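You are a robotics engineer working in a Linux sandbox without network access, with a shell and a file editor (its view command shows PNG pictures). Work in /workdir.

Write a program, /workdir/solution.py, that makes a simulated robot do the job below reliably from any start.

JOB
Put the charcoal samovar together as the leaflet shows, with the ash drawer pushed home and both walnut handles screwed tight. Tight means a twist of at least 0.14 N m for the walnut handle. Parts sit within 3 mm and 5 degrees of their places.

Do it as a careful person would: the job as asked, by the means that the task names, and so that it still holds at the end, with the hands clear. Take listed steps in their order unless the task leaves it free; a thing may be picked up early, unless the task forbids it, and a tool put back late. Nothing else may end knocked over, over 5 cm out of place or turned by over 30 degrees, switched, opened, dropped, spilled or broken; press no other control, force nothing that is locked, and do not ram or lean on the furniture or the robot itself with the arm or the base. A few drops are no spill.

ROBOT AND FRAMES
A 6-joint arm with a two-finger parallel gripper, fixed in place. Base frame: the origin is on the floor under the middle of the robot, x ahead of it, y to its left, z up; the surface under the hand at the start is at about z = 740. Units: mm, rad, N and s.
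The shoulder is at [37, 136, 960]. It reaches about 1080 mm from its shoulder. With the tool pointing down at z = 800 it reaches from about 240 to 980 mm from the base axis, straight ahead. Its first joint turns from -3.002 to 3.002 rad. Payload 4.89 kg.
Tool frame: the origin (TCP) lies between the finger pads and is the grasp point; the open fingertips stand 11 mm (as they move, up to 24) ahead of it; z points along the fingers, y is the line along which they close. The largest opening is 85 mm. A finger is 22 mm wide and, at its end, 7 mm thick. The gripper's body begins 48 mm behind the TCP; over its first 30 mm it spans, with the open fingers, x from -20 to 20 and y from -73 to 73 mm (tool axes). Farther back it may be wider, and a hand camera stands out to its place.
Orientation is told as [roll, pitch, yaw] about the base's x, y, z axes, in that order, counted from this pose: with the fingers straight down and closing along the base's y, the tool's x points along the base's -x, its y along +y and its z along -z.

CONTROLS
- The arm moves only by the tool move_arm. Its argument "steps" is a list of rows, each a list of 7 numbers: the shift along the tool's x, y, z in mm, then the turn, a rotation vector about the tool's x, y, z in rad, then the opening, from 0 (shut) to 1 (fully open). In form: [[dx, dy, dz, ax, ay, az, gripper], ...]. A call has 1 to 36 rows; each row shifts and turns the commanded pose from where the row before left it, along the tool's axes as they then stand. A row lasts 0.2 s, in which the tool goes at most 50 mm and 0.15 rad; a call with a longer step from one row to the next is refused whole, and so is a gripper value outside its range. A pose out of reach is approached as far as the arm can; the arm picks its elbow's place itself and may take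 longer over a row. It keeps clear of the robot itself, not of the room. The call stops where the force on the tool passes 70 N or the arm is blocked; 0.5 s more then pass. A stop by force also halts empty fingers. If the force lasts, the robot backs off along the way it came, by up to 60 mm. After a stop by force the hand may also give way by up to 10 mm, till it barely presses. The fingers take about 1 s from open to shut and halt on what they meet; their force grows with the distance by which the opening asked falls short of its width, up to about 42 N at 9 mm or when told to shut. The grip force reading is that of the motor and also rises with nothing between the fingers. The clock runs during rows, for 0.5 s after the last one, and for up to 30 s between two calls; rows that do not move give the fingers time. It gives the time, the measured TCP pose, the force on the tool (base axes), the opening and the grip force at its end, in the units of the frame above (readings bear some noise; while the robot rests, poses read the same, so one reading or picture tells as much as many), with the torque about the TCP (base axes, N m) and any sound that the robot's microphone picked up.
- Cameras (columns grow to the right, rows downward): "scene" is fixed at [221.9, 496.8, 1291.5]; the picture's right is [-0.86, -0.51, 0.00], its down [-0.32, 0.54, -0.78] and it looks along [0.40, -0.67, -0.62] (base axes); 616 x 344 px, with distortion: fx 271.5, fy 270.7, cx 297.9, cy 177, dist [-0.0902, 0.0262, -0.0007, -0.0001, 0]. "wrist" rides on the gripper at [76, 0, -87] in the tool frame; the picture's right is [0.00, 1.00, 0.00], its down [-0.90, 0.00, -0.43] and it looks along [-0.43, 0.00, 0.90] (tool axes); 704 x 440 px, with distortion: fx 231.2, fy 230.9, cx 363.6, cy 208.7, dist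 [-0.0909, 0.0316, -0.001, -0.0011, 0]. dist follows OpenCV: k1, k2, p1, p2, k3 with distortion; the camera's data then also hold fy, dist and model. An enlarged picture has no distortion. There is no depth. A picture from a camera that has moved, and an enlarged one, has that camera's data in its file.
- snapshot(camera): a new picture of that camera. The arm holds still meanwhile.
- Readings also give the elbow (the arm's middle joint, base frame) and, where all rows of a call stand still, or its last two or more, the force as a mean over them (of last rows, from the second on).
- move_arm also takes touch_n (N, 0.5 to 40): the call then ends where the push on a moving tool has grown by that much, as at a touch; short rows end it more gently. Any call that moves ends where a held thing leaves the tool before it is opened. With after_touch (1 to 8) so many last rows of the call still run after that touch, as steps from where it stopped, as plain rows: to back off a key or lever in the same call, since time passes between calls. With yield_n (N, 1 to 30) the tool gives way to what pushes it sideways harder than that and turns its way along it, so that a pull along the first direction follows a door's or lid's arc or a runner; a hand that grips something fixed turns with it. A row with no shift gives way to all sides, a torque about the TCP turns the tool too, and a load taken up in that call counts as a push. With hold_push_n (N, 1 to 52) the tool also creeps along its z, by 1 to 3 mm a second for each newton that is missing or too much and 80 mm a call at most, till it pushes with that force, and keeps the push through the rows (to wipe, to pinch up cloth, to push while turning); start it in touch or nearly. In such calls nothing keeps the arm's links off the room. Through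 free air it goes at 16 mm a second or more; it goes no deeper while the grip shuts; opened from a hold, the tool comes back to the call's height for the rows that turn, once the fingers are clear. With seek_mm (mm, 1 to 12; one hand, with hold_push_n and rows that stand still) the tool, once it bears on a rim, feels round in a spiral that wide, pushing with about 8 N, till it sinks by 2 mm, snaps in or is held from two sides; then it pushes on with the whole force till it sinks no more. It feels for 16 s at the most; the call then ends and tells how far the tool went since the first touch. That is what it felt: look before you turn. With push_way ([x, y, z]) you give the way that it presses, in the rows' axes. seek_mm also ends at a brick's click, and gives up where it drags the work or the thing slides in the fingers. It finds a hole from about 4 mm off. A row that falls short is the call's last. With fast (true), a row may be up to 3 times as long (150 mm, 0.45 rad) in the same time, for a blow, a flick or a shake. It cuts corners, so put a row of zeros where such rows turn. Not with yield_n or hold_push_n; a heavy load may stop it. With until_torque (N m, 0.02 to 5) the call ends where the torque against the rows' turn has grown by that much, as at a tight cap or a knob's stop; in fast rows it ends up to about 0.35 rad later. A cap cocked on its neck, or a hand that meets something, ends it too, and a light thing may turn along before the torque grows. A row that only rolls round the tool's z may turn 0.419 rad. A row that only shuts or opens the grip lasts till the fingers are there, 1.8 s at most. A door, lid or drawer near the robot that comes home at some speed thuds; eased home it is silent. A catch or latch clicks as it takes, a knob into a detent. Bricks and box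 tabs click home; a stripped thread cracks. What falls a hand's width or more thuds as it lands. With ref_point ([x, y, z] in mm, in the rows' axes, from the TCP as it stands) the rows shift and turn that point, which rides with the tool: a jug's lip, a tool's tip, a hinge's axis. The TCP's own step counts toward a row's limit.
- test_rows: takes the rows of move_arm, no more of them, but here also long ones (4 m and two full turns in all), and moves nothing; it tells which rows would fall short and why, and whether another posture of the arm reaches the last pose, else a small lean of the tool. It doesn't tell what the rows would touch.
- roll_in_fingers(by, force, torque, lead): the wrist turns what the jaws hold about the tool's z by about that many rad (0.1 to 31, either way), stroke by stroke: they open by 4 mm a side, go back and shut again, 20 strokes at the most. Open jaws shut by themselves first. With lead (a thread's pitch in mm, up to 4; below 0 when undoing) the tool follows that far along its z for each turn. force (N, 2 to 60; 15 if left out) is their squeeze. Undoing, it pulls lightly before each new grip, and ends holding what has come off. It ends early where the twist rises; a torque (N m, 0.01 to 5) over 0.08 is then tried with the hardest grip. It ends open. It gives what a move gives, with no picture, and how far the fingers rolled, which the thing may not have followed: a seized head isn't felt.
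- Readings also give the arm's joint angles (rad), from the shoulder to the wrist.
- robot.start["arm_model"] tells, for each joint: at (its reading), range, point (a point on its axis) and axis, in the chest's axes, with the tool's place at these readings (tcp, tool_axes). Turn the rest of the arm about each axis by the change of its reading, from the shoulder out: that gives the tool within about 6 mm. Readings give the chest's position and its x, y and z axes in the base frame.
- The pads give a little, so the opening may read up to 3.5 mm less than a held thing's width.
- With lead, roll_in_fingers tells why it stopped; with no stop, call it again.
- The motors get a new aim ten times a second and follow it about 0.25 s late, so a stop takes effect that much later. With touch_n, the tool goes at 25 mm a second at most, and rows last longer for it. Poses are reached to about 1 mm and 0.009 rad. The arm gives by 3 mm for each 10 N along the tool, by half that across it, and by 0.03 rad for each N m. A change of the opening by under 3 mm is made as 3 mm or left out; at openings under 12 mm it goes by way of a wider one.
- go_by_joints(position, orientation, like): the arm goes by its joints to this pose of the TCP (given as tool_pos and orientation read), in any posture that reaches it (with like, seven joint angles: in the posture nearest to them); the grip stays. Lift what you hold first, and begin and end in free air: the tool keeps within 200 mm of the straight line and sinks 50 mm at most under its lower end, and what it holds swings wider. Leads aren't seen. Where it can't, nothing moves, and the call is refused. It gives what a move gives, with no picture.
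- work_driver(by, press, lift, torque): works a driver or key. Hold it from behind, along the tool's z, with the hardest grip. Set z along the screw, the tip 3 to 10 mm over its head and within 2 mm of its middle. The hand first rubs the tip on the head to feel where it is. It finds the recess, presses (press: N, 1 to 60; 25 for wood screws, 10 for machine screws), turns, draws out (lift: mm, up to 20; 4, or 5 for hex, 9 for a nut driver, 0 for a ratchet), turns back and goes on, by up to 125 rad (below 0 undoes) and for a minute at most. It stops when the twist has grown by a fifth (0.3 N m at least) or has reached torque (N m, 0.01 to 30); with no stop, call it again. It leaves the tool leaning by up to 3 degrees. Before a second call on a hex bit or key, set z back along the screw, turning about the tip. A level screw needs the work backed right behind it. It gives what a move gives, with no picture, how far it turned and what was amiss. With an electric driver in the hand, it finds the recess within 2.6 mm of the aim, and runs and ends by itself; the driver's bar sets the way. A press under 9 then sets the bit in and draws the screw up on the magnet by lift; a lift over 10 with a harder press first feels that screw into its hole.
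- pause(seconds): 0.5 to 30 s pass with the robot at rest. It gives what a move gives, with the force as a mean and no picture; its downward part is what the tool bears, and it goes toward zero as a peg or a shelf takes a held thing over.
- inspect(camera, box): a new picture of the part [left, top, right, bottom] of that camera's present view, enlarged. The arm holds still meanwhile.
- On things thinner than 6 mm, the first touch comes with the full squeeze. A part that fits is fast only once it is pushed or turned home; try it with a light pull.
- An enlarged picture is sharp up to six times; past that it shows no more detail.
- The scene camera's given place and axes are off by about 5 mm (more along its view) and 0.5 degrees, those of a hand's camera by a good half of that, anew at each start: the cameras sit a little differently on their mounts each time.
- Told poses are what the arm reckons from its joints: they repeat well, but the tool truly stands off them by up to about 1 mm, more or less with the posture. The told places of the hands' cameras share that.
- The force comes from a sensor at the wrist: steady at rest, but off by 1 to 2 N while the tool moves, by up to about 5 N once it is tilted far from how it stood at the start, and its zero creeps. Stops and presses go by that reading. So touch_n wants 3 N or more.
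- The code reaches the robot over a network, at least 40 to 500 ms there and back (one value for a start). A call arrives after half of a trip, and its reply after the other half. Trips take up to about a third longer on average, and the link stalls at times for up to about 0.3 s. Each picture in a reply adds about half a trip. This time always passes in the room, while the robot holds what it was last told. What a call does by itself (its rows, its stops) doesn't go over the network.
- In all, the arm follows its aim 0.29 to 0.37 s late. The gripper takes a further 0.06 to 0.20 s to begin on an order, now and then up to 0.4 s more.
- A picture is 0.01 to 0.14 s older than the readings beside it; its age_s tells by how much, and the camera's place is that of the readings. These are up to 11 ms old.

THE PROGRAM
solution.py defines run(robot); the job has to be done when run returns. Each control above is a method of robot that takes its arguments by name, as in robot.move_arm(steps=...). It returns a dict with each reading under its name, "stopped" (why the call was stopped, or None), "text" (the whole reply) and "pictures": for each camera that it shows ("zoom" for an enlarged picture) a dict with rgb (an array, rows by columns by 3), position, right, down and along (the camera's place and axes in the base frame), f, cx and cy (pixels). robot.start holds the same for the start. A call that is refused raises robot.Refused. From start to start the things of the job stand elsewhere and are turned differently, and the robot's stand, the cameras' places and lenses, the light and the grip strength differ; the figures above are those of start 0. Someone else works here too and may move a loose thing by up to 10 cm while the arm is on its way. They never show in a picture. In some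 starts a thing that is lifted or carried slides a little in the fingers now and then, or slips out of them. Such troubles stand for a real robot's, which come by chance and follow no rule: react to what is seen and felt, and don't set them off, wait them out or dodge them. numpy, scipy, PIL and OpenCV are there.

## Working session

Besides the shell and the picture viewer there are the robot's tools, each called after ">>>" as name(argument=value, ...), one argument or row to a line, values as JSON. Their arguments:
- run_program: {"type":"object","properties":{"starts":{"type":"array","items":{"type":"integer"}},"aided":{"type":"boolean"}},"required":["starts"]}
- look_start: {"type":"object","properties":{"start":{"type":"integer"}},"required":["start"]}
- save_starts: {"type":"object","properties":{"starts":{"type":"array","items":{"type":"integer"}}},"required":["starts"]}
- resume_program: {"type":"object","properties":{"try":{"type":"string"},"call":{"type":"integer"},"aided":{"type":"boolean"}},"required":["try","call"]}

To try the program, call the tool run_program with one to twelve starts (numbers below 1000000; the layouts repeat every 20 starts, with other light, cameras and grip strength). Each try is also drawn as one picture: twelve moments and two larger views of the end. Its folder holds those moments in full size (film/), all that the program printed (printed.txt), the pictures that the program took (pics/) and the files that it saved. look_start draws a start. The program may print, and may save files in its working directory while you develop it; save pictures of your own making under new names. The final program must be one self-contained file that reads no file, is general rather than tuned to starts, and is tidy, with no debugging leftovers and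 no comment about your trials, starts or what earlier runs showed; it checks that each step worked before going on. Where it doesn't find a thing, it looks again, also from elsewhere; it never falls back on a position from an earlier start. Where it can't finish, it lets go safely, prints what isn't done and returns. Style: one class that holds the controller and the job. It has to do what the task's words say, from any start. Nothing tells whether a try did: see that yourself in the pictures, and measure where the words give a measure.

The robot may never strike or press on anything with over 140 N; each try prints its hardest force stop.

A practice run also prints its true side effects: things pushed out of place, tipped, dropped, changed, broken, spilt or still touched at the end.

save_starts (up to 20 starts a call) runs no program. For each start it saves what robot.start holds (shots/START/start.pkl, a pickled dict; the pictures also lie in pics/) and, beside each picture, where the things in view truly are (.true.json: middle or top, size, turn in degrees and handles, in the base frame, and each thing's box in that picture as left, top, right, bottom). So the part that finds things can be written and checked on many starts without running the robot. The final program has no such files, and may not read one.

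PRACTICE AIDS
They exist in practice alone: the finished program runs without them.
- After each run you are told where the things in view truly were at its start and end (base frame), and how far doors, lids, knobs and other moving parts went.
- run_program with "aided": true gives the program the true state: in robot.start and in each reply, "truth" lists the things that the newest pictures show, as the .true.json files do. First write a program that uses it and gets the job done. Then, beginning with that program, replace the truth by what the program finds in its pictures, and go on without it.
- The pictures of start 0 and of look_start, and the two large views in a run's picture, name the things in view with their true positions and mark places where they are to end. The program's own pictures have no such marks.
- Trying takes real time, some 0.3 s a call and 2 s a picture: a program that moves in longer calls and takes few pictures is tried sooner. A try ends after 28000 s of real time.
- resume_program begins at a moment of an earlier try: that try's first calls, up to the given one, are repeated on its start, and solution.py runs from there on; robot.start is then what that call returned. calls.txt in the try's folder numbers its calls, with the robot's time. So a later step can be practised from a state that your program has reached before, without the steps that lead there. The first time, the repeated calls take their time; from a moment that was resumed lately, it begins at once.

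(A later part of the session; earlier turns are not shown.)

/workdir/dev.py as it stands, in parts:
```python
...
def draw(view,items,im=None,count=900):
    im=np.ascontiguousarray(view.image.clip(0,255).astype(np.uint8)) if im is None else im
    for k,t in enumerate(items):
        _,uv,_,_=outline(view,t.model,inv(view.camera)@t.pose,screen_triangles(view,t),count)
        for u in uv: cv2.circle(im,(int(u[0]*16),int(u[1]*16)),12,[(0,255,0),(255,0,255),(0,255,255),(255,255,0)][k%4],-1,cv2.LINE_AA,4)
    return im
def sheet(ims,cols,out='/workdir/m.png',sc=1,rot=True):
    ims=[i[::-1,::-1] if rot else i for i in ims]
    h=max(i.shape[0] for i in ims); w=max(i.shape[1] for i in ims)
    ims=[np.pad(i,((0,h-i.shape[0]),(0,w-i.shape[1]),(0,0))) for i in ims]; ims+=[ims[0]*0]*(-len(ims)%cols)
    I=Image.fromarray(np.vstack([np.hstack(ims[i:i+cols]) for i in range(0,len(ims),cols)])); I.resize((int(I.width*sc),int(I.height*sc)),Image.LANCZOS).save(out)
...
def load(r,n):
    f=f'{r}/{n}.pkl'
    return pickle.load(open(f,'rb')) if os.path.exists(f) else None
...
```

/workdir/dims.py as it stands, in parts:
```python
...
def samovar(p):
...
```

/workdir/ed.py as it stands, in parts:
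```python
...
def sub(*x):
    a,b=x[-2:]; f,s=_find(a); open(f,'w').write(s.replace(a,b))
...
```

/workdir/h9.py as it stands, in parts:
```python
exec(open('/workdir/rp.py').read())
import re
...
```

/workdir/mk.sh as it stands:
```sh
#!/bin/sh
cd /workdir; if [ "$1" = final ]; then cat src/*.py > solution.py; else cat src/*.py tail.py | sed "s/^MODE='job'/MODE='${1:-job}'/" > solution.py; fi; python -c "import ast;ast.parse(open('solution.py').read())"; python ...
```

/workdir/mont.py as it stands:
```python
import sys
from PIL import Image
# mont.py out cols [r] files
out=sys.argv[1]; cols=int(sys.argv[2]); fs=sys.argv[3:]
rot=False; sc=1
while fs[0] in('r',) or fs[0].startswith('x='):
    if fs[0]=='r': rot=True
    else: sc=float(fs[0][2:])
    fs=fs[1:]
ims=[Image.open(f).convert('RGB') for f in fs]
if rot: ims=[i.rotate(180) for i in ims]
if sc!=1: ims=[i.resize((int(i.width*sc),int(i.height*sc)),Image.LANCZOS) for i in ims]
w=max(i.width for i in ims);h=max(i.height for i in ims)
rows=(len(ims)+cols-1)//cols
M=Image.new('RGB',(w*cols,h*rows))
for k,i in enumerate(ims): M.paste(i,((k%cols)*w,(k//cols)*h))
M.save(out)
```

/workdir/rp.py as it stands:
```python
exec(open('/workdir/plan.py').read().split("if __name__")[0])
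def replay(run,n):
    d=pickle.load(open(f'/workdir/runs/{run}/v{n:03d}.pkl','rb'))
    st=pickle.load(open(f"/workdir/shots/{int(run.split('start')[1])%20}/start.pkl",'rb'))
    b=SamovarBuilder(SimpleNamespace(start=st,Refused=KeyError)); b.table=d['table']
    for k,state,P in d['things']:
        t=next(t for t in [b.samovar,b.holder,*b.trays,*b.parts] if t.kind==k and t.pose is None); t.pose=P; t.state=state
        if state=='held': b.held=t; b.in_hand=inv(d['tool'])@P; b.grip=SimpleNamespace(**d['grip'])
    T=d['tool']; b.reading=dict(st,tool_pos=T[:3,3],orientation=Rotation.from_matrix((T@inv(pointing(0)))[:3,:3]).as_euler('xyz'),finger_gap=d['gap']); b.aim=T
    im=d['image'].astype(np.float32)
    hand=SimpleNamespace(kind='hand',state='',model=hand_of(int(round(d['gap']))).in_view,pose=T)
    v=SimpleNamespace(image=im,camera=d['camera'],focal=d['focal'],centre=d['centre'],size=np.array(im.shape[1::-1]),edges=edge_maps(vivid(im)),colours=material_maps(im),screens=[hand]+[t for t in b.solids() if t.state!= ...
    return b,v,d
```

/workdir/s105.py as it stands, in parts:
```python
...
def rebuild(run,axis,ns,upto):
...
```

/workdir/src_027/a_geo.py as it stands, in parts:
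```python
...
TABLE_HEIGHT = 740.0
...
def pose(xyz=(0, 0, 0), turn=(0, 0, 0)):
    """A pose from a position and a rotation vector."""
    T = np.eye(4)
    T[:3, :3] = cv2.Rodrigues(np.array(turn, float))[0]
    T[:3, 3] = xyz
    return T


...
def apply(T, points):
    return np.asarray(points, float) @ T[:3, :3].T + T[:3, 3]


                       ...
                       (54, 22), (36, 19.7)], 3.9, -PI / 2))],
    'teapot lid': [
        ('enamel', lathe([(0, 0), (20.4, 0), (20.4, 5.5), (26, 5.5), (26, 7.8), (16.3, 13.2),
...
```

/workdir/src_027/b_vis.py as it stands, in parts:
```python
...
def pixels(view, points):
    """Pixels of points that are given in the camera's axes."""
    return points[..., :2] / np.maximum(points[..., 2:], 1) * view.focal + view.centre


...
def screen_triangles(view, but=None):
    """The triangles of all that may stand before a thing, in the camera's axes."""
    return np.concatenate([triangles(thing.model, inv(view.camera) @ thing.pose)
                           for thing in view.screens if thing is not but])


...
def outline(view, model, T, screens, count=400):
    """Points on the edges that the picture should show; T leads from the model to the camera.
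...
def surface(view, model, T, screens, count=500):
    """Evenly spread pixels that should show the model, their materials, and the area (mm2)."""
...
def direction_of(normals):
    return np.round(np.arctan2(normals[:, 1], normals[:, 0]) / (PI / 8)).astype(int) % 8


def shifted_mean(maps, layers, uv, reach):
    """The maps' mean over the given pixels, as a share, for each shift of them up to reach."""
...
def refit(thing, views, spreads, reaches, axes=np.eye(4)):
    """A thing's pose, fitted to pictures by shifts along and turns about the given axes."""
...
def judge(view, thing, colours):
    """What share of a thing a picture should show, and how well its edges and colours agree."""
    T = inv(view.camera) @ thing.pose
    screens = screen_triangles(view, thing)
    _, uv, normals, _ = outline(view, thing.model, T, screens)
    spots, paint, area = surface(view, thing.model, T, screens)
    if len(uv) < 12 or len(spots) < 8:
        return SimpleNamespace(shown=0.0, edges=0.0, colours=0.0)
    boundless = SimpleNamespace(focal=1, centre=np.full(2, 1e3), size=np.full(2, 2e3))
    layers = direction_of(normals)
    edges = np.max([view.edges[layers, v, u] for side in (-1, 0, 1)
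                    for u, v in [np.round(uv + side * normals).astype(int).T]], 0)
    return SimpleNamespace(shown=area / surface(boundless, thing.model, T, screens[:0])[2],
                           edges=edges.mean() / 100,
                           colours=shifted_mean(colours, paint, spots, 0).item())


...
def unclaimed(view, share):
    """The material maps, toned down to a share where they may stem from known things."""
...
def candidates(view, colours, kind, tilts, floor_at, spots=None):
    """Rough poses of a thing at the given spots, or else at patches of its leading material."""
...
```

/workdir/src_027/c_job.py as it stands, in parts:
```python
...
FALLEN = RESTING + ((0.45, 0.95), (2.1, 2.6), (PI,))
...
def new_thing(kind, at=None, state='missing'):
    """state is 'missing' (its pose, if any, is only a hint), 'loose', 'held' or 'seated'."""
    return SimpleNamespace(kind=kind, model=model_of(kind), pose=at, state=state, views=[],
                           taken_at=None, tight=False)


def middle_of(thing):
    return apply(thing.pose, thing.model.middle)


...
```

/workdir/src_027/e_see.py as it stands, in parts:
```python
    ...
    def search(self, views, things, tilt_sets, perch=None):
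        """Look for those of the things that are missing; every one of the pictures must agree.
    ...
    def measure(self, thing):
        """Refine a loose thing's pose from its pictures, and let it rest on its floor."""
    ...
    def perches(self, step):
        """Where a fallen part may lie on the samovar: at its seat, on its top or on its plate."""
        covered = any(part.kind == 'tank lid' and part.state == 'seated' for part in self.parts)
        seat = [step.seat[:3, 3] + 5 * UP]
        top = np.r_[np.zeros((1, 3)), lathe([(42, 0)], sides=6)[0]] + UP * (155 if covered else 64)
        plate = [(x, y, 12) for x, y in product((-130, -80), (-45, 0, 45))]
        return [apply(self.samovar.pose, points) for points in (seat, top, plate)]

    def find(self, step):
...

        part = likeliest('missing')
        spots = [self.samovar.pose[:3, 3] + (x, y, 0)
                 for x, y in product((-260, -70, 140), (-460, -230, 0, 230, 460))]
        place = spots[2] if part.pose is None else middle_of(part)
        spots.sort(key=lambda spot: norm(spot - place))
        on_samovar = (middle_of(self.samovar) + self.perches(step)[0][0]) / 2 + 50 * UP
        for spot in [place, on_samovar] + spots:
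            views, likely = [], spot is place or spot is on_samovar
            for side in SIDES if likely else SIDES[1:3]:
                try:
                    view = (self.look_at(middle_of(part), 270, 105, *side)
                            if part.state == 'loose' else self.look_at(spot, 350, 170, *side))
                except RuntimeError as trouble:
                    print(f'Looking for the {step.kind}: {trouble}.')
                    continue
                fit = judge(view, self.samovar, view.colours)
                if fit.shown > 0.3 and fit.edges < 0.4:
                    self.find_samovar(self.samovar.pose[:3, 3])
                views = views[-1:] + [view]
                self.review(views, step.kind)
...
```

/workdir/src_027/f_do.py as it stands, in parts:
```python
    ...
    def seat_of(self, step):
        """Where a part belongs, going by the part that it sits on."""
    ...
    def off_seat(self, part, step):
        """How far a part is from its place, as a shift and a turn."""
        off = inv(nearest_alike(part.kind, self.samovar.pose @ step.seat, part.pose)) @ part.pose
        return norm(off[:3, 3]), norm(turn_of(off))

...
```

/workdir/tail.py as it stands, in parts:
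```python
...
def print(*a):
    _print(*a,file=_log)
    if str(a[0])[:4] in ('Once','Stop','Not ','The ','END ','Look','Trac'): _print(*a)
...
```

```bash
cd /workdir; cat > s105b.py <<'E'
exec(open('/workdir/rp.py').read())
import itertools
rows=[]
for r in sorted(glob.glob('runs/02[0-6]_*')+glob.glob('runs/01[89]_*')):
    run=os.path.basename(r)
    for f in sorted(glob.glob(r+'/v*.pkl')):
        n=int(os.path.basename(f)[1:4])
        if n<25: continue
        d=pickle.load(open(f,'rb'))
        st={k:s for k,s,P in d['things']}
        if st.get('teapot')!='seated' or st.get('teapot lid')=='held': continue
        try: b,v,d=replay(run,n)
        except Exception as e: print(run,n,e); continue
        step=b.steps[9]; real=b.parts[9]
        v.screens=[t for t in v.screens if t is not real]
        there=real.state=='seated' or (real.state=='loose' and b.off_seat(real,step)[0]<4)
        lid=new_thing('teapot lid',b.seat_of(step))
        if judge(v,lid,v.colours).shown<0.8: continue
        lid.pose=refit(lid,[v],(2,2,1,.015,.015,.05),(5,3,2,1.2,1))
        f=judge(v,lid,v.colours)
        T=inv(v.camera)@lid.pose
        spots,paint,area=surface(v,lid.model,T,screen_triangles(v,lid))
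        k=paint!=lid.model.leading
        blue=shifted_mean(v.colours,np.full(k.sum(),lid.model.leading),spots[k],0).item(); iron=shifted_mean(v.colours,paint[k],spots[k],0).item()
        pts,uv,nn,_=outline(v,lid.model,T,screen_triangles(v,lid)); kk=norm(pts[:,:2],axis=1)<8.5
        lay=direction_of(nn); e=np.max([v.edges[lay,vv,u] for side in(-1,0,1) for u,vv in [np.round(uv+side*nn).astype(int).T]],0)
        print(run,n,'THERE' if there else 'open ',real.state,'dist %3.0f e %.2f c %.2f knob: edge %.2f blue %.2f iron %.2f'%(norm(v.camera[:3,3]-lid.pose[:3,3]),f.edges,f.colours,e[kk].mean()/100,blue,iron),flush=True)
E
timeout 550 python s105b.py > /tmp/s105b.txt 2>&1; grep -c . /tmp/s105b.txt; grep open /tmp/s105b.txt | head -70; grep THERE /tmp/s105b.txt | sort -k8,8n | head -30
```

```text
56
019_start12 55 open  missing dist 145 e 0.50 c 0.78 knob: edge 0.15 blue 1.00 iron 0.00
019_start12 60 open  missing dist 202 e 0.59 c 0.71 knob: edge 0.13 blue 0.87 iron 0.00
019_start14 60 open  missing dist 148 e 0.78 c 0.93 knob: edge 0.86 blue 0.00 iron 0.62
019_start14 65 open  missing dist 204 e 0.81 c 0.92 knob: edge 0.81 blue 0.04 iron 0.56
020_start50 63 THERE seated dist 353 e 0.52 c 0.85 knob: edge 0.63 blue 0.02 iron 0.46
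020_start58 64 THERE seated dist 353 e 0.54 c 0.61 knob: edge 0.69 blue -0.04 iron 0.39
018_start51 59 THERE seated dist 358 e 0.56 c 0.61 knob: edge 0.73 blue -0.03 iron 0.51
020_start54 63 THERE seated dist 351 e 0.56 c 0.60 knob: edge 0.67 blue -0.03 iron 0.42
020_start55 64 THERE seated dist 354 e 0.56 c 0.65 knob: edge 0.73 blue -0.03 iron 0.42
018_start51 58 THERE seated dist 360 e 0.57 c 0.79 knob: edge 0.67 blue -0.00 iron 0.59
018_start59 77 THERE seated dist 359 e 0.57 c 0.64 knob: edge 0.72 blue -0.04 iron 0.45
018_start47 65 THERE seated dist 360 e 0.58 c 0.63 knob: edge 0.75 blue -0.02 iron 0.43
020_start57 58 THERE seated dist 354 e 0.58 c 0.56 knob: edge 0.74 blue -0.10 iron 0.37
020_start50 64 THERE seated dist 353 e 0.59 c 0.68 knob: edge 0.75 blue -0.01 iron 0.38
018_start44 60 THERE seated dist 355 e 0.60 c 0.65 knob: edge 0.77 blue -0.04 iron 0.41
018_start45 64 THERE seated dist 351 e 0.60 c 0.69 knob: edge 0.72 blue -0.01 iron 0.46
018_start49 61 THERE seated dist 360 e 0.60 c 0.61 knob: edge 0.75 blue -0.03 iron 0.43
018_start42 55 THERE seated dist 354 e 0.61 c 0.84 knob: edge 0.72 blue -0.03 iron 0.58
020_start57 57 THERE seated dist 356 e 0.61 c 0.84 knob: edge 0.71 blue -0.02 iron 0.58
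018_start42 56 THERE seated dist 353 e 0.62 c 0.69 knob: edge 0.76 blue -0.02 iron 0.55
020_start39 58 THERE seated dist 356 e 0.62 c 0.66 knob: edge 0.78 blue -0.02 iron 0.50
020_start56 60 THERE seated dist 355 e 0.62 c 0.74 knob: edge 0.78 blue -0.00 iron 0.47
018_start53 76 THERE seated dist 353 e 0.63 c 0.68 knob: edge 0.77 blue -0.02 iron 0.44
020_start55 63 THERE seated dist 354 e 0.63 c 0.78 knob: edge 0.50 blue 0.01 iron 0.44
020_start58 63 THERE seated dist 353 e 0.65 c 0.76 knob: edge 0.56 blue 0.01 iron 0.43
018_start44 59 THERE seated dist 356 e 0.66 c 0.82 knob: edge 0.66 blue 0.00 iron 0.49
018_start47 64 THERE seated dist 360 e 0.67 c 0.79 knob: edge 0.59 blue 0.03 iron 0.46
018_start49 60 THERE seated dist 360 e 0.67 c 0.75 knob: edge 0.60 blue -0.02 iron 0.46
018_start59 76 THERE seated dist 355 e 0.67 c 0.79 knob: edge 0.64 blue -0.00 iron 0.55
020_start54 62 THERE seated dist 351 e 0.68 c 0.73 knob: edge 0.64 blue -0.00 iron 0.44
020_start56 59 THERE seated dist 356 e 0.68 c 0.86 knob: edge 0.63 blue 0.02 iron 0.50
018_start45 63 THERE seated dist 349 e 0.69 c 0.79 knob: edge 0.63 blue -0.01 iron 0.45
018_start53 75 THERE seated dist 352 e 0.69 c 0.82 knob: edge 0.65 blue -0.03 iron 0.47
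020_start39 57 THERE seated dist 357 e 0.69 c 0.80 knob: edge 0.71 blue -0.02 iron 0.55
```

```bash
cd /workdir; grep THERE /tmp/s105b.txt | awk '$6<300' ; grep THERE /tmp/s105b.txt | awk '{print $NF}' | sort -n | head -5; grep -n "def picture" -A40 mk.sh dbg*.py 2>/dev/null | head -80; ls *.py *.sh | tr '\n' ' '
```

```text
018_start42 54 THERE loose dist 187 e 0.81 c 0.88 knob: edge 0.78 blue 0.09 iron 0.55
018_start44 58 THERE loose dist 189 e 0.77 c 0.84 knob: edge 0.75 blue 0.05 iron 0.53
018_start45 62 THERE loose dist 188 e 0.80 c 0.87 knob: edge 0.76 blue 0.10 iron 0.54
018_start47 63 THERE loose dist 196 e 0.79 c 0.84 knob: edge 0.77 blue 0.05 iron 0.50
018_start49 59 THERE loose dist 197 e 0.79 c 0.84 knob: edge 0.74 blue 0.07 iron 0.51
018_start51 57 THERE loose dist 192 e 0.79 c 0.86 knob: edge 0.82 blue 0.04 iron 0.61
018_start53 74 THERE loose dist 191 e 0.79 c 0.84 knob: edge 0.76 blue 0.05 iron 0.49
018_start59 75 THERE loose dist 191 e 0.84 c 0.85 knob: edge 0.79 blue 0.05 iron 0.50
019_start12 88 THERE loose dist 185 e 0.77 c 0.87 knob: edge 0.75 blue 0.00 iron 0.56
019_start16 41 THERE loose dist 188 e 0.78 c 0.89 knob: edge 0.78 blue 0.13 iron 0.53
019_start17 52 THERE loose dist 189 e 0.78 c 0.84 knob: edge 0.75 blue 0.09 iron 0.47
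019_start2 40 THERE loose dist 198 e 0.80 c 0.85 knob: edge 0.78 blue 0.07 iron 0.47
019_start4 44 THERE loose dist 190 e 0.80 c 0.89 knob: edge 0.77 blue 0.08 iron 0.57
019_start5 58 THERE loose dist 194 e 0.79 c 0.87 knob: edge 0.76 blue 0.02 iron 0.48
019_start7 53 THERE loose dist 189 e 0.85 c 0.87 knob: edge 0.82 blue 0.05 iron 0.56
020_start39 56 THERE loose dist 199 e 0.80 c 0.84 knob: edge 0.72 blue 0.10 iron 0.51
020_start50 62 THERE loose dist 188 e 0.80 c 0.86 knob: edge 0.74 blue 0.06 iron 0.48
020_start54 61 THERE loose dist 190 e 0.78 c 0.81 knob: edge 0.76 blue 0.08 iron 0.46
020_start55 62 THERE loose dist 193 e 0.74 c 0.83 knob: edge 0.73 blue 0.06 iron 0.41
020_start56 58 THERE loose dist 192 e 0.81 c 0.89 knob: edge 0.76 blue 0.10 iron 0.58
020_start57 56 THERE loose dist 189 e 0.82 c 0.86 knob: edge 0.79 blue 0.02 iron 0.51
020_start58 62 THERE loose dist 193 e 0.79 c 0.85 knob: edge 0.75 blue 0.04 iron 0.47
0.37
0.38
0.39
0.41
0.41
ba.py dev.py dims.py e1.py e2.py e3.py e_.py ed.py f1.py final_027.py fitdims.py fitshape.py g1.py g2.py g3.py g4.py g5.py g6.py g7.py g8.py g9.py geo.py h1.py h2.py h3.py h4.py h5.py h6.py h7.py h8.py h9.py k1.py k2.py k3.py k4.py k5.py k6.py k7.py k8.py lf.py lib.py meas.py mech.py mem.py mk.sh mont.py p1.py p2.py plan.py q.py res.py rp.py s105.py s105b.py solution.py st.py survey.py t.py t1.py t10.py t2.py t3.py t4.py t5.py t6.py t7.py t8.py t9.py tab.py tail.py tm.py w1.py 
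```

```bash
cd /workdir; cat ed.py; python - <<'E'
from ed import *
sub('''        return SimpleNamespace(shown=0.0, edges=0.0, colours=0.0)
''','''        return SimpleNamespace(shown=0.0, edges=0.0, colours=0.0)
    if thing.kind == 'teapot lid' and thing.pose[2, 3] > TABLE_HEIGHT + 250:
        # Up on the teapot the lid's blue proves nothing; only its knob tells that it is there.
        knob = paint != thing.model.leading
        spots, paint = spots[knob], paint[knob]
''')
E
cat > s105c.py <<'E'
exec(open('/workdir/s105.py').read().split("\nif __name__=='__main__':")[0])
ns=[301,303,305,308,311]
b,vs=rebuild('027_start105',(693,-69),ns,9)
step=b.steps[9]; lid=b.parts[9]
for i in range(4):
    views=vs[i:i+2]
    for v in views: v.screens=[t for t in v.screens if t is not lid]
    lid.pose=b.samovar.pose@pose((0,0,12)); lid.state='missing'
    t=time.time()
    for k,perch in enumerate(b.perches(step)):
        if k==0:
            cs=list(P for tilts in FALLEN for P in candidates(views[-1],unclaimed(views[-1],1),'teapot lid',tilts,lambda p:perch[0,2],perch))
            print('  cands',[np.round(b.off_seat(new_thing('teapot lid',P),step),2).tolist() for P in cs])
        b.search(views,[lid],FALLEN,perch)
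        if lid.state!='missing': break
    print(ns[i:i+2],lid.state,k,np.round(b.off_seat(lid,step),3),[(round(f.edges,2),round(f.colours,2)) for f in [judge(v,lid,unclaimed(v,1)) for v in views]],round(time.time()-t,1))
E
python s105c.py
```

```text
import glob
def _find(a):
    fs=[f for f in glob.glob('/workdir/src/*.py') if a in open(f).read()]
    assert len(fs)==1 and open(fs[0]).read().count(a)==1,(a,fs)
    return fs[0],open(fs[0]).read()
def sub(*x):
    a,b=x[-2:]; f,s=_find(a); open(f,'w').write(s.replace(a,b))
def between(*x):
    a,b,new=x[-3:]; f,s=_find(a); i=s.index(a); j=s.index(b,i) if b else len(s); open(f,'w').write(s[:i]+new+s[j:])
  cands [[6.89, 0.0], [40.03, 1.5], [32.71, 1.6], [30.45, 1.09], [30.24, 1.12], [41.62, 2.09], [39.86, 2.24], [40.47, 3.0]]
[301, 303] missing 2 [263.5   0. ] [(0.0, 0.0), (0.0, 0.0)] 20.9
  cands [[5.99, 0.0], [38.79, 1.53], [41.18, 1.43], [30.07, 1.09], [29.09, 1.02], [41.7, 2.09], [42.05, 2.06], [40.68, 2.97]]
[303, 305] loose 0 [1.482 0.015] [(np.float64(0.64), 0.24), (np.float64(0.73), 0.27)] 3.6
  cands [[5.26, 0.0], [34.82, 1.43], [34.43, 1.43], [13.26, 0.35], [11.86, 0.31], [32.07, 2.09], [34.37, 2.6], [39.33, 2.99]]
[305, 308] missing 2 [263.5   0. ] [(0.0, 0.0), (0.0, 0.0)] 16.9
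  cands [[7.73, 0.0], [58.89, 1.43], [44.45, 1.09], [23.96, 0.24], [47.15, 2.1], [42.32, 2.0], [52.86, 3.0]]
[308, 311] missing 2 [263.5   0. ] [(0.0, 0.0), (0.0, 0.0)] 18.7
```

```bash
cd /workdir; cat > s105d.py <<'E'
exec(open('/workdir/s105.py').read().split("\nif __name__=='__main__':")[0])
ns=[301,303,305,308,311]
b,vs=rebuild('027_start105',(693,-69),ns,9)
step=b.steps[9]; lid=b.parts[9]
ims=[]
for i in range(4):
    views=vs[i:i+2]
    perch=b.perches(step)[0]
    P=next(candidates(views[-1],unclaimed(views[-1],1),'teapot lid',(0,),lambda p:perch[0,2],perch))
    t=new_thing('teapot lid',P); t.views=views; b.measure(t)
    print(ns[i:i+2],np.round(b.off_seat(t,step),3),(t.pose-b.seat_of(step))[:3,3].round(1),[(round(float(f.edges),2),round(f.colours,2)) for f in [judge(v,t,unclaimed(v,1)) for v in views]],[round(judge(v,t,v.colours).colours,2) for v in views])
    v=views[-1]; c=pixels(v,apply(inv(v.camera),middle_of(t))).astype(int)
    im=draw(v,[t]); ims.append(cv2.resize(im[max(c[1]-60,0):c[1]+60,c[0]-60:c[0]+60],None,fx=3,fy=3))
sheet(ims,4,'/tmp/m.png')
E
python s105d.py
```

```text
[301, 303] [0.983 0.04 ] [-0.2 -0.  -0.2] [(0.65, 0.21), (0.62, 0.2)] [0.21, 0.2]
[303, 305] [1.482 0.015] [-0.5  0.1 -1. ] [(0.65, 0.24), (0.74, 0.28)] [0.24, 0.28]
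[305, 308] [1.626 0.007] [-0.2  0.1 -1.3] [(0.74, 0.29), (0.72, 0.1)] [0.29, 0.43]
[308, 311] [0.839 0.009] [ 0.6  0.1 -0.4] [(0.7, 0.09), (0.65, 0.28)] [0.43, 0.28]
```

View /tmp/m.png

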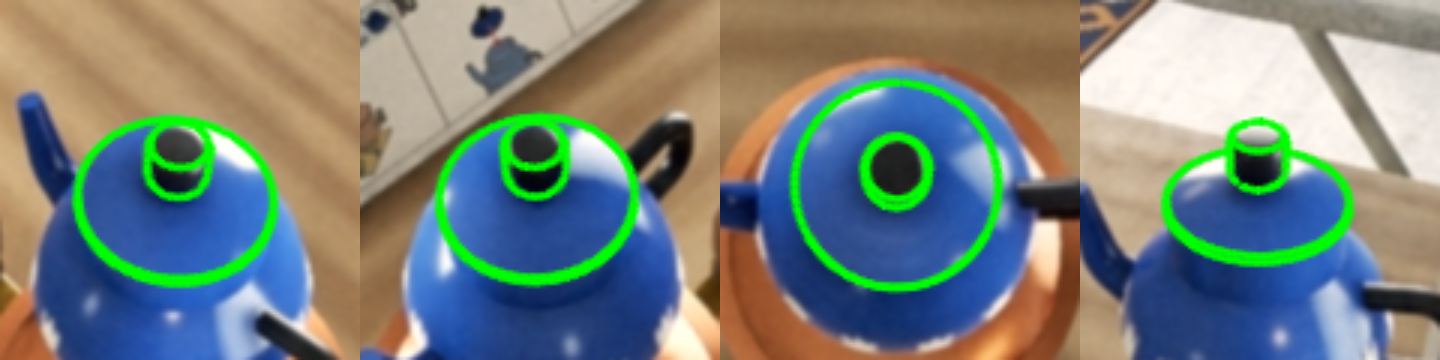

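```bash
cd /workdir; python - <<'E'
from ed import *
sub('''    if thing.kind == 'teapot lid' and thing.pose[2, 3] > TABLE_HEIGHT + 250:
        # Up on the teapot the lid's blue proves nothing; only its knob tells that it is there.
        knob = paint != thing.model.leading
        spots, paint = spots[knob], paint[knob]
''','''    if thing.kind == 'teapot lid' and thing.state != 'held' and thing.pose[2, 3] > TABLE_HEIGHT + 250:
        # Up on the teapot the lid's blue proves nothing; only its knob tells that it is there.
        knob = paint != thing.model.leading
        spots, paint = spots[knob], paint[knob]
        knob = norm(points[:, :2], axis=1) < 9
        uv, normals = uv[knob], normals[knob]
''')
sub('''    _, uv, normals, _ = outline(view, thing.model, T, screens)
    spots, paint, area''','''    points, uv, normals, _ = outline(view, thing.model, T, screens)
    spots, paint, area''')
E
python s105d.py
```

```text
[301, 303] [0.983 0.04 ] [-0.2 -0.  -0.2] [(0.59, 0.21), (0.6, 0.2)] [0.21, 0.2]
[303, 305] [1.482 0.015] [-0.5  0.1 -1. ] [(0.68, 0.24), (0.74, 0.28)] [0.24, 0.28]
[305, 308] [1.626 0.007] [-0.2  0.1 -1.3] [(0.72, 0.29), (0.88, 0.1)] [0.29, 0.43]
[308, 311] [0.839 0.009] [ 0.6  0.1 -0.4] [(0.86, 0.09), (0.58, 0.28)] [0.43, 0.28]
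```

```bash
cd /workdir; python - <<'E'
from ed import *
sub('''    if thing.kind == 'teapot lid' and thing.state != 'held' and thing.pose[2, 3] > TABLE_HEIGHT + 250:
        # Up on the teapot the lid's blue proves nothing; only its knob tells that it is there.
        knob = paint != thing.model.leading
        spots, paint = spots[knob], paint[knob]
        knob = norm(points[:, :2], axis=1) < 9
        uv, normals = uv[knob], normals[knob]
''','''    if thing.kind == 'teapot lid' and thing.pose[2, 3] > TABLE_HEIGHT + 250:
        # Up on the teapot the lid's blue proves nothing; only its knob tells that it is there.
        knob = paint != thing.model.leading
        spots, paint = spots[knob], paint[knob]
''')
sub('''    points, uv, normals, _ = outline(view, thing.model, T, screens)
    spots, paint, area''','''    _, uv, normals, _ = outline(view, thing.model, T, screens)
    spots, paint, area''')
sub('''            views, likely = [], spot is place or spot is on_samovar
''','''            views, likely = [], spot is place or spot is on_samovar
            if spot is on_samovar and step.kind == 'teapot lid' and part.state == 'missing':
                # A search by colour overlooks the lid on the teapot, so that place is tested.
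                part.pose, part.state = self.seat_of(step), 'loose'
''')
E
cat mk.sh; cat tail.py
```

```text
#!/bin/sh
cd /workdir; if [ "$1" = final ]; then cat src/*.py > solution.py; else cat src/*.py tail.py | sed "s/^MODE='job'/MODE='${1:-job}'/" > solution.py; fi; python -c "import ast;ast.parse(open('solution.py').read())"; python -m pyflakes solution.py 2>/dev/null | head


# ===== development only =====
import pickle, time, traceback
MODE='job'
_KIND={'charcoal samovar':'samovar','slate fittings tray':'tray','slate samovar tray':'tray','enamel teapot':'teapot','enamel teapot lid':'teapot lid'}
_log=open('log.txt','w',buffering=1); _print=print
def print(*a):
    _print(*a,file=_log)
    if str(a[0])[:4] in ('Once','Stop','Not ','The ','END ','Look','Trac'): _print(*a)
def _f(v): return np.round(np.asarray(v,float),1).tolist()
class Spy:
    def __init__(s,robot): s.r=robot; s.start=robot.start; s.Refused=robot.Refused; s.n=0; s.truth=robot.start.get('truth'); s.before=None; s.clock=0
    def __getattr__(s,name):
        def call(**k):
            if s.before and name!='inspect': s.before()
            r=getattr(s.r,name)(**k); s.n+=1
            s.clock=r.get('clock',s.clock)
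            if r.get('truth'): s.truth=r['truth']
            if name!='inspect':
                print(f"   #{s.n} t{s.clock:.0f} {name} n{len(k.get('steps',[]))} { {a:b for a,b in k.items() if a!='steps'} or ''} {r['tool_pos']} {r['orientation']} F{r['contact_force']} gap {r['finger_gap']} {r.get('fingers rolled','')} {str(r['stopped'] or '')[:70]} {[l for l in r['text'].splitlines() if 'sound' in l.lower() or 'hear' in l.lower()] or ''}")
            return r
        return call
_judge=judge
class Dev(SamovarBuilder):
    def __init__(s,robot):
        super().__init__(Spy(robot)); s.last=None; s.np=0; s.robot.before=s.dump; s.first={k:v for k,v in robot.start.items() if k not in('truth','pictures')}; s.first['pictures']={'wrist':dict(s.lens,rgb=np.zeros((*s.lens['rgb'].shape[:2],0)))}
    def picture(s,points):
        s.dump(); v=super().picture(points); s.last=v; v.mount_error=s.mount_error; s.np+=1; s.t0=time.process_time()
        print(f'   #{s.robot.n} picture {s.np} f={v.focal:.0f}')
        pickle.dump(dict(image=v.image.astype(np.float16),camera=v.camera,focal=v.focal,centre=v.centre,tool=s.tool,gap=s.reading['finger_gap'],table=s.table,mount_error=s.mount_error,gains=s.gains,call=s.robot.n,start=s.first,seats=[t.seat for t in s.steps],done=[t.part is not None for t in s.steps],truth=s.robot.truth,
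            things=[(t.kind,t.state,t.pose) for t in s.solids()],grip=s.grip and vars(s.grip)),open(f'v{s.np:03d}.pkl','wb'))
        return v
    def dump(s):
        v,s.last=s.last,None
        if v is None: return
        im=np.ascontiguousarray(v.image.clip(0,255).astype(np.uint8)); txt=[]
        for t in s.solids():
            if t.state=='missing': continue
            _,uv,_,_=outline(v,t.model,inv(v.camera)@t.pose,screen_triangles(v,t),500)
            for u in uv: cv2.circle(im,(int(u[0]*16),int(u[1]*16)),10,{'loose':(0,255,0),'held':(255,0,255),'seated':(0,255,255)}[t.state],-1,cv2.LINE_AA,4)
            j=judge(v,t,v.colours)
            if j.shown>0.08: txt.append(f'{t.kind[-6:]}:{t.state[0]} s{j.shown:.2f} e{j.edges:.2f} c{j.colours:.2f} {s.err(t)}')
        print(f'      cpu {time.process_time()-s.t0:.1f} | '+' | '.join(txt))
        im=np.ascontiguousarray(im[::-1,::-1,::-1]); cv2.putText(im,str(s.np),(8,24),0,0.8,(255,255,255),2); cv2.imwrite(f'o{s.np:03d}.jpg',im)
    def err(s,t):
        c=[x for x in s.robot.truth or [] if _KIND.get(x['name'],x['name'])==t.kind]
        if not c: return ''
        m=middle_of(t)
        x=min(c,key=lambda x:norm(m-x['centre']))
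        return f"d{_f(m-x['centre'])} t{np.degrees(tilt_of(t.pose)):.0f}/{x['tilt']}"
    def pick(s,part,grip):
        print(f'PICK {part.kind} {_f(part.pose[:3,3])} tilt {tilt_of(part.pose):.2f} cost {grip.cost:.2f} open {grip.opening} {course_of(part.pose@grip.tool)[3:].round(2)} -> {course_of(grip.goal@grip.tool)[3:].round(2)}')
        super().pick(part,grip)
    def measure_in_hand(s,view):
        a=s.in_hand; super().measure_in_hand(view); p=apply(a,s.held.model.middle)
        print('      in hand shift',_f(apply(s.in_hand,s.held.model.middle)-p),'turn',turn_of(s.in_hand@inv(a)).round(3))
    def check_samovar(s,view,least):
        a=s.samovar.pose; r=super().check_samovar(view,least); print('      samovar',r,_f(s.samovar.pose[:3,3]-a[:3,3]),turn_of(s.samovar.pose@inv(a))[2].round(4)); return r
    def push_home(s,step,left):
        r=super().push_home(step,left); print('      push_home',r,'off seat',_f(s.held.pose[:3,3]-s.seat_of(step)[:3,3])); return r
    def sits(s,part,step):
        r=super().sits(part,step); seat=s.samovar.pose@step.seat
        if s.off_seat(part,step)[0]<30: print('SEATED',r,part.kind,'off',_f(part.pose[:3,3]-seat[:3,3]),turn_of(inv(nearest_alike(part.kind,seat,part.pose))@part.pose).round(3))
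        return r
    def take_reply(s,reply,aim=None):
        if aim is not None and not reply['stopped'] and norm(aim[:3,3]-reply['tool_pos'])>2: print('      LAG',_f(reply['tool_pos']-aim[:3,3]),reply['text'][-200:].replace('\n',' / ') if norm(aim[:3,3]-reply['tool_pos'])>5 else '')
        super().take_reply(reply,aim)
    def calibrate(s):
        r=super().calibrate(); print('CALIB',r,_f(s.samovar.pose[:3,3]),_f(s.mount_error[:3,3]),turn_of(s.mount_error).round(4)); return r
STATE=None
def resumed(robot):
    import base64; z=pickle.loads(base64.b64decode(STATE)); now=robot.start; robot=Spy(robot); robot.start=z['start']
    d=Dev(robot); d.robot=robot; robot.before=d.dump; d.table=z['table']; d.mount_error=z['mount_error']; d.gains=z['gains']; d.opening=z['gap']
    for k,state,P in z['things']:
        t=next(t for t in [d.samovar,d.holder,*d.trays,*d.parts] if t.kind==k and t.pose is None); t.pose=P; t.state=state; t.tight=state=='seated'; t.taken_at=P
    d.take_reply(robot.pause(seconds=0.5)); d.survey=lambda: None
    for t,P in zip(d.steps,z['seats'] or []): t.seat=P
    d.steps=d.steps[z['span'][0]:z['span'][1]]
    return d
def run(robot):
    d=resumed(robot) if STATE else Dev(robot)
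    if 'top' in MODE: d.steps=d.steps[5:]
    if 'low' in MODE: d.steps=d.steps[2:4] if 'key' in MODE else d.steps[:5]
    try: d.survey() if MODE=='survey' else d.run()
    except Exception: print(traceback.format_exc())
    d.dump(); print('END clock',d.robot.clock,'cpu',time.process_time(),'MB',__import__('resource').getrusage(0).ru_maxrss>>10)
if MODE.startswith('drop'):
    _rng=np.random.default_rng(int(time.time()*1000)%100000)
    _travel,_call=Dev.travel,Spy.__getattr__
    def _t(s,goal):
        p=s.held
        if p is not None and not getattr(p,'dropped',False) and _rng.random()<(0.8 if 'late' not in MODE else 1.0 if 'low' in MODE else 0.6): s.robot.__dict__['drop']=(s.grip.width+14)/85
        if p is not None: p.dropped=True
        _travel(s,goal)
    def _c(s,name):
        f=_call(s,name); o=s.__dict__.get('drop')
        if name!='move_arm' or not o: return f
        def call(steps):
            s.drop=None; k=int(_rng.integers(int(len(steps)*0.55) if 'late' in MODE else 3,max(len(steps)-3,5))); print('Once DROP at row',k,'of',len(steps))
            r=f(steps=steps[:k]+[x[:6]+[min(o,1)] for x in steps[k:k+2]]); return dict(r,stopped='the held thing left the tool')
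        return call
    Dev.travel=_t; Spy.__getattr__=_c
    def _screw(s):
        part,s.held=s.held,None; s.take_reply(s.robot.roll_in_fingers(by=4,force=15,torque=TIGHT,lead=1.0)); part.tight=True; s.held,s.grip.opening=part,s.reading['finger_gap']
        for st in s.steps:
            if st.kind==part.kind and s.off_seat(part,st)[0]<12: st.seat=st.seat@pose((0,0,5.3))
    Dev.screw_tight=_screw
    _do=Dev.do_step
    def _d(s,step):
        try: _do(s,step)
        except LookupError as e:
            print('Stopped step:',e); s.give_up_hold()
            if step.kind in('fire pipe','pierced crown','teapot'): raise
    Dev.do_step=_d; Dev.look_over=lambda s: [setattr(t,'part',t.part or t) for t in s.steps]
```

```bash
cd /workdir; cat runs/027_start104/printed.txt; awk '{print $1,$2,$4}' runs/027_start104/calls.txt | grep -n "roll\|go_by" | head -20; ls runs/027_start104/pics/*.png | wc -l
```

```text
Once more: the drip bowl is no longer there.
Once more: the handle does not sit on the axis of the hand.
Looking for the walnut handle: the arm fell short.
Once more: the handle does not sit on the axis of the hand.
Once more: the handle does not sit on the axis of the hand.
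The samovar is put together.
391:391 1092.4 roll_in_fingers
392:392 1157.1 roll_in_fingers
393:393 1193.0 roll_in_fingers
486:486 1497.7 roll_in_fingers
487:487 1562.0 roll_in_fingers
488:488 1587.7 roll_in_fingers
161
```

View /workdir/runs/027_start104/film.png

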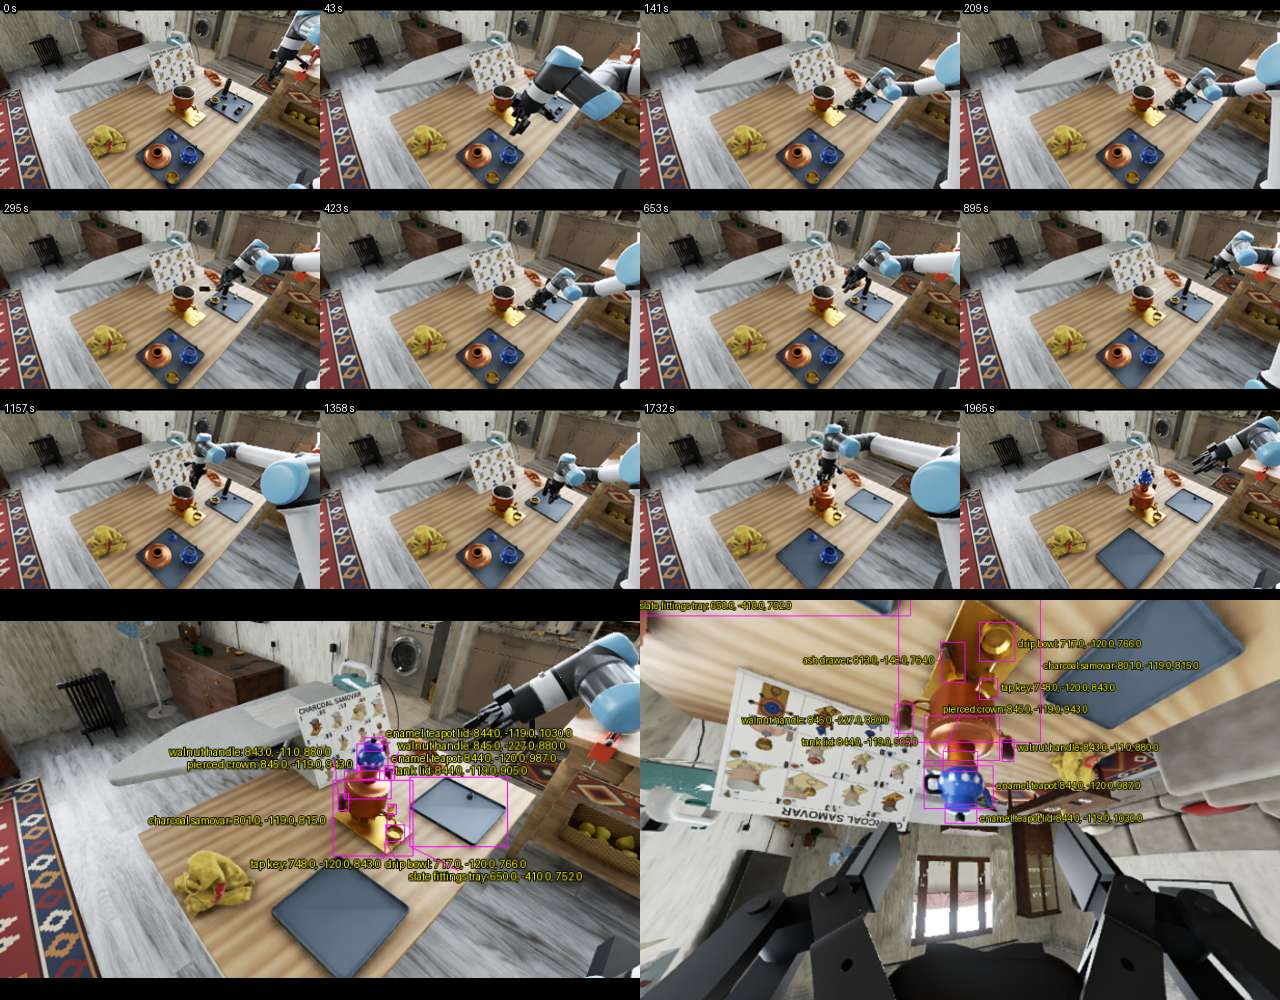

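```bash
cd /workdir; python - <<'E'
import json,glob,os
for f in sorted(glob.glob('runs/027_start104/pics/*_zoom.json')):
    j=json.load(open(f)); print(os.path.basename(f)[:3],[round(x) for x in j['position']],round(j['f']),end=' | ')
E
```

```text
002 [525, 0, 1232] 366 | 006 [756, -337, 1072] 377 | 009 [771, -7, 1040] 371 | 013 [597, -118, 926] 361 | 016 [770, -226, 1038] 371 | 020 [756, 104, 1073] 378 | 023 [508, 91, 1085] 384 | 025 [508, 285, 1085] 385 | 030 [505, -517, 1086] 386 | 033 [507, -320, 1086] 386 | 037 [446, -409, 997] 485 | 041 [571, -598, 862] 513 | 051 [649, -314, 829] 1027 | 053 [654, -313, 828] 986 | 060 [686, -281, 872] 382 | 063 [690, -150, 1005] 483 | 065 [728, -238, 1005] 481 | 068 [728, -64, 1004] 482 | 070 [793, -151, 1034] 483 | 074 [639, -224, 957] 480 | 078 [680, -281, 871] 524 | 088 [646, -313, 829] 1028 | 090 [648, -312, 826] 995 | 098 [682, -280, 872] 387 | 100 [690, -150, 1005] 482 | 103 [727, -238, 1006] 483 | 105 [727, -60, 1004] 480 | 108 [793, -149, 1033] 481 | 112 [638, -221, 958] 481 | 116 [677, -282, 869] 521 | 125 [646, -313, 829] 1039 | 127 [649, -312, 826] 1015 | 148 [650, -311, 826] 995 | 150 [652, -310, 830] 954 | 157 [687, -278, 876] 385 | 160 [689, -150, 1004] 482 | 162 [728, -237, 1006] 482 | 164 [728, -60, 1005] 482 | 166 [793, -148, 1034] 481 | 170 [638, -222, 959] 485 | 173 [677, -283, 870] 520 | 182 [646, -312, 829] 1027 | 184 [649, -310, 827] 976 | 186 [652, -310, 826] 974 | 206 [652, -308, 828] 967 | 223 [690, -273, 884] 387 | 226 [692, -148, 1006] 481 | 228 [729, -237, 1005] 483 | 230 [727, -59, 1005] 484 | 232 [793, -148, 1034] 483 | 235 [638, -222, 958] 483 | 239 [677, -280, 870] 522 | 248 [647, -312, 829] 1020 | 250 [649, -312, 828] 995 | 267 [689, -280, 877] 389 | 269 [692, -150, 1005] 482 | 271 [728, -237, 1005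] 482 | 273 [729, -60, 1005] 482 | 275 [794, -148, 1035] 485 | 278 [640, -222, 958] 483 | 282 [679, -285, 870] 522 | 290 [647, -313, 829] 1040 | 292 [649, -313, 826] 1006 | 300 [683, -280, 871] 385 | 302 [691, -150, 1006] 483 | 304 [728, -237, 1005] 483 | 306 [726, -61, 1005] 483 | 308 [792, -149, 1035] 483 | 312 [638, -223, 958] 482 | 315 [679, -280, 871] 524 | 324 [645, -312, 828] 1036 | 326 [648, -312, 826] 1004 | 333 [682, -278, 870] 380 | 335 [692, -148, 1005] 480 | 337 [730, -236, 1006] 483 | 339 [728, -60, 1005] 483 | 341 [793, -147, 1034] 483 | 345 [640, -221, 958] 482 | 348 [441, 260, 998] 483 | 351 [428, 260, 866] 687 | 353 [404, 259, 1071] 387 | 355 [453, 144, 1069] 385 | 359 [423, 267, 841] 685 | 366 [594, -118, 822] 514 | 368 [595, -117, 819] 520 | 370 [596, -120, 822] 513 | 376 [566, -121, 850] 428 | 379 [529, -496, 1012] 483 | 382 [550, -494, 922] 790 | 388 [653, -121, 980] 486 | 390 [654, -120, 974] 473 | 397 [643, -120, 988] 457 | 399 [528, -328, 1008] 482 | 403 [573, -329, 925] 790 | 409 [790, -282, 1013] 650 | 411 [792, -279, 1007] 641 | 420 [527, -329, 1011] 482 | 422 [565, -416, 1008] 481 | 426 [585, -368, 925] 898 | 432 [789, -174, 1014] 657 | 434 [792, -175, 1009] 638 | 446 [769, -234, 1043] 501 | 449 [581, -434, 999] 481 | 453 [545, -501, 814] 771 | 459 [659, -388, 925] 1130 | 466 [553, -475, 1012] 483 | 468 [551, -302, 1012] 482 | 471 [561, -384, 926] 790 | 478 [790, -66, 1014] 648 | 480 [793, -63, 1008] 641 | 489 [515, -388, 1012] 481 | 491 [549, -474, 1011] 482 | 494 [570, -350, 925] 893 | 500 [791, -67, 1014] 653 | 502 [792, -63, 1008] 633 | 512 [515, -387, 1011] 481 | 514 [551, -473, 1012] 483 | 517 [571, -423, 925] 892 | 523 [791, -66, 1013] 649 | 525 [792, -64, 1008] 644 | 546 [824, 61, 1044] 517 | 549 [611, -487, 1052] 482 | 552 [654, -484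, 1017] 477 | 558 [768, -120, 1066] 472 | 560 [768, -121, 1063] 471 | 566 [769, -121, 1073] 364 | 569 [575, 228, 1006] 483 | 573 [618, 228, 926] 374 | 579 [767, -121, 1085] 448 | 581 [763, -122, 1080] 454 | 583 [767, -121, 1079] 446 | 593 [769, -120, 1067] 250 | 596 [606, -332, 1002] 483 | 599 [652, -330, 919] 648 | 605 [766, -122, 1078] 457 | 607 [766, -122, 1073] 456 | 616 [767, -122, 1102] 428 | 619 [461, 120, 1019] 483 | 622 [507, 118, 958] 441 | 628 [766, -121, 1148] 493 | 630 [770, -121, 1142] 477 | 638 [768, -121, 1167] 308 | 641 [598, 95, 1001] 482 | 644 [642, 96, 922] 746 | 650 [766, -123, 1165] 519 | 652 [765, -122, 1161] 516 | 661 [767, -121, 1195] 495 | 663 [536, 25, 1121] 379 | 665 [535, -264, 1121] 380 | 668 [589, -120, 1159] 387 | 670 [636, -233, 1158] 386 | 672 [637, -6, 1159] 387 | 674 [722, -119, 1196] 387 | 678 [645, -118, 985] 774 | 685 [656, -121, 981] 490 | 687 [654, -120, 975] 479 | 693 [645, -119, 991] 462 | 695 [534, 26, 1120] 380 | 697 [535, -265, 1120] 381 | 
```

```bash
cd /workdir; P=runs/027_start104/pics; python mont.py /tmp/m.png 3 r x=0.7 $P/051_zoom.png $P/060_zoom.png $P/063_zoom.png $P/065_zoom.png $P/074_zoom.png $P/078_zoom.png $P/333_zoom.png $P/335_zoom.png $P/345_zoom.png
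```

```text
(no output)
```

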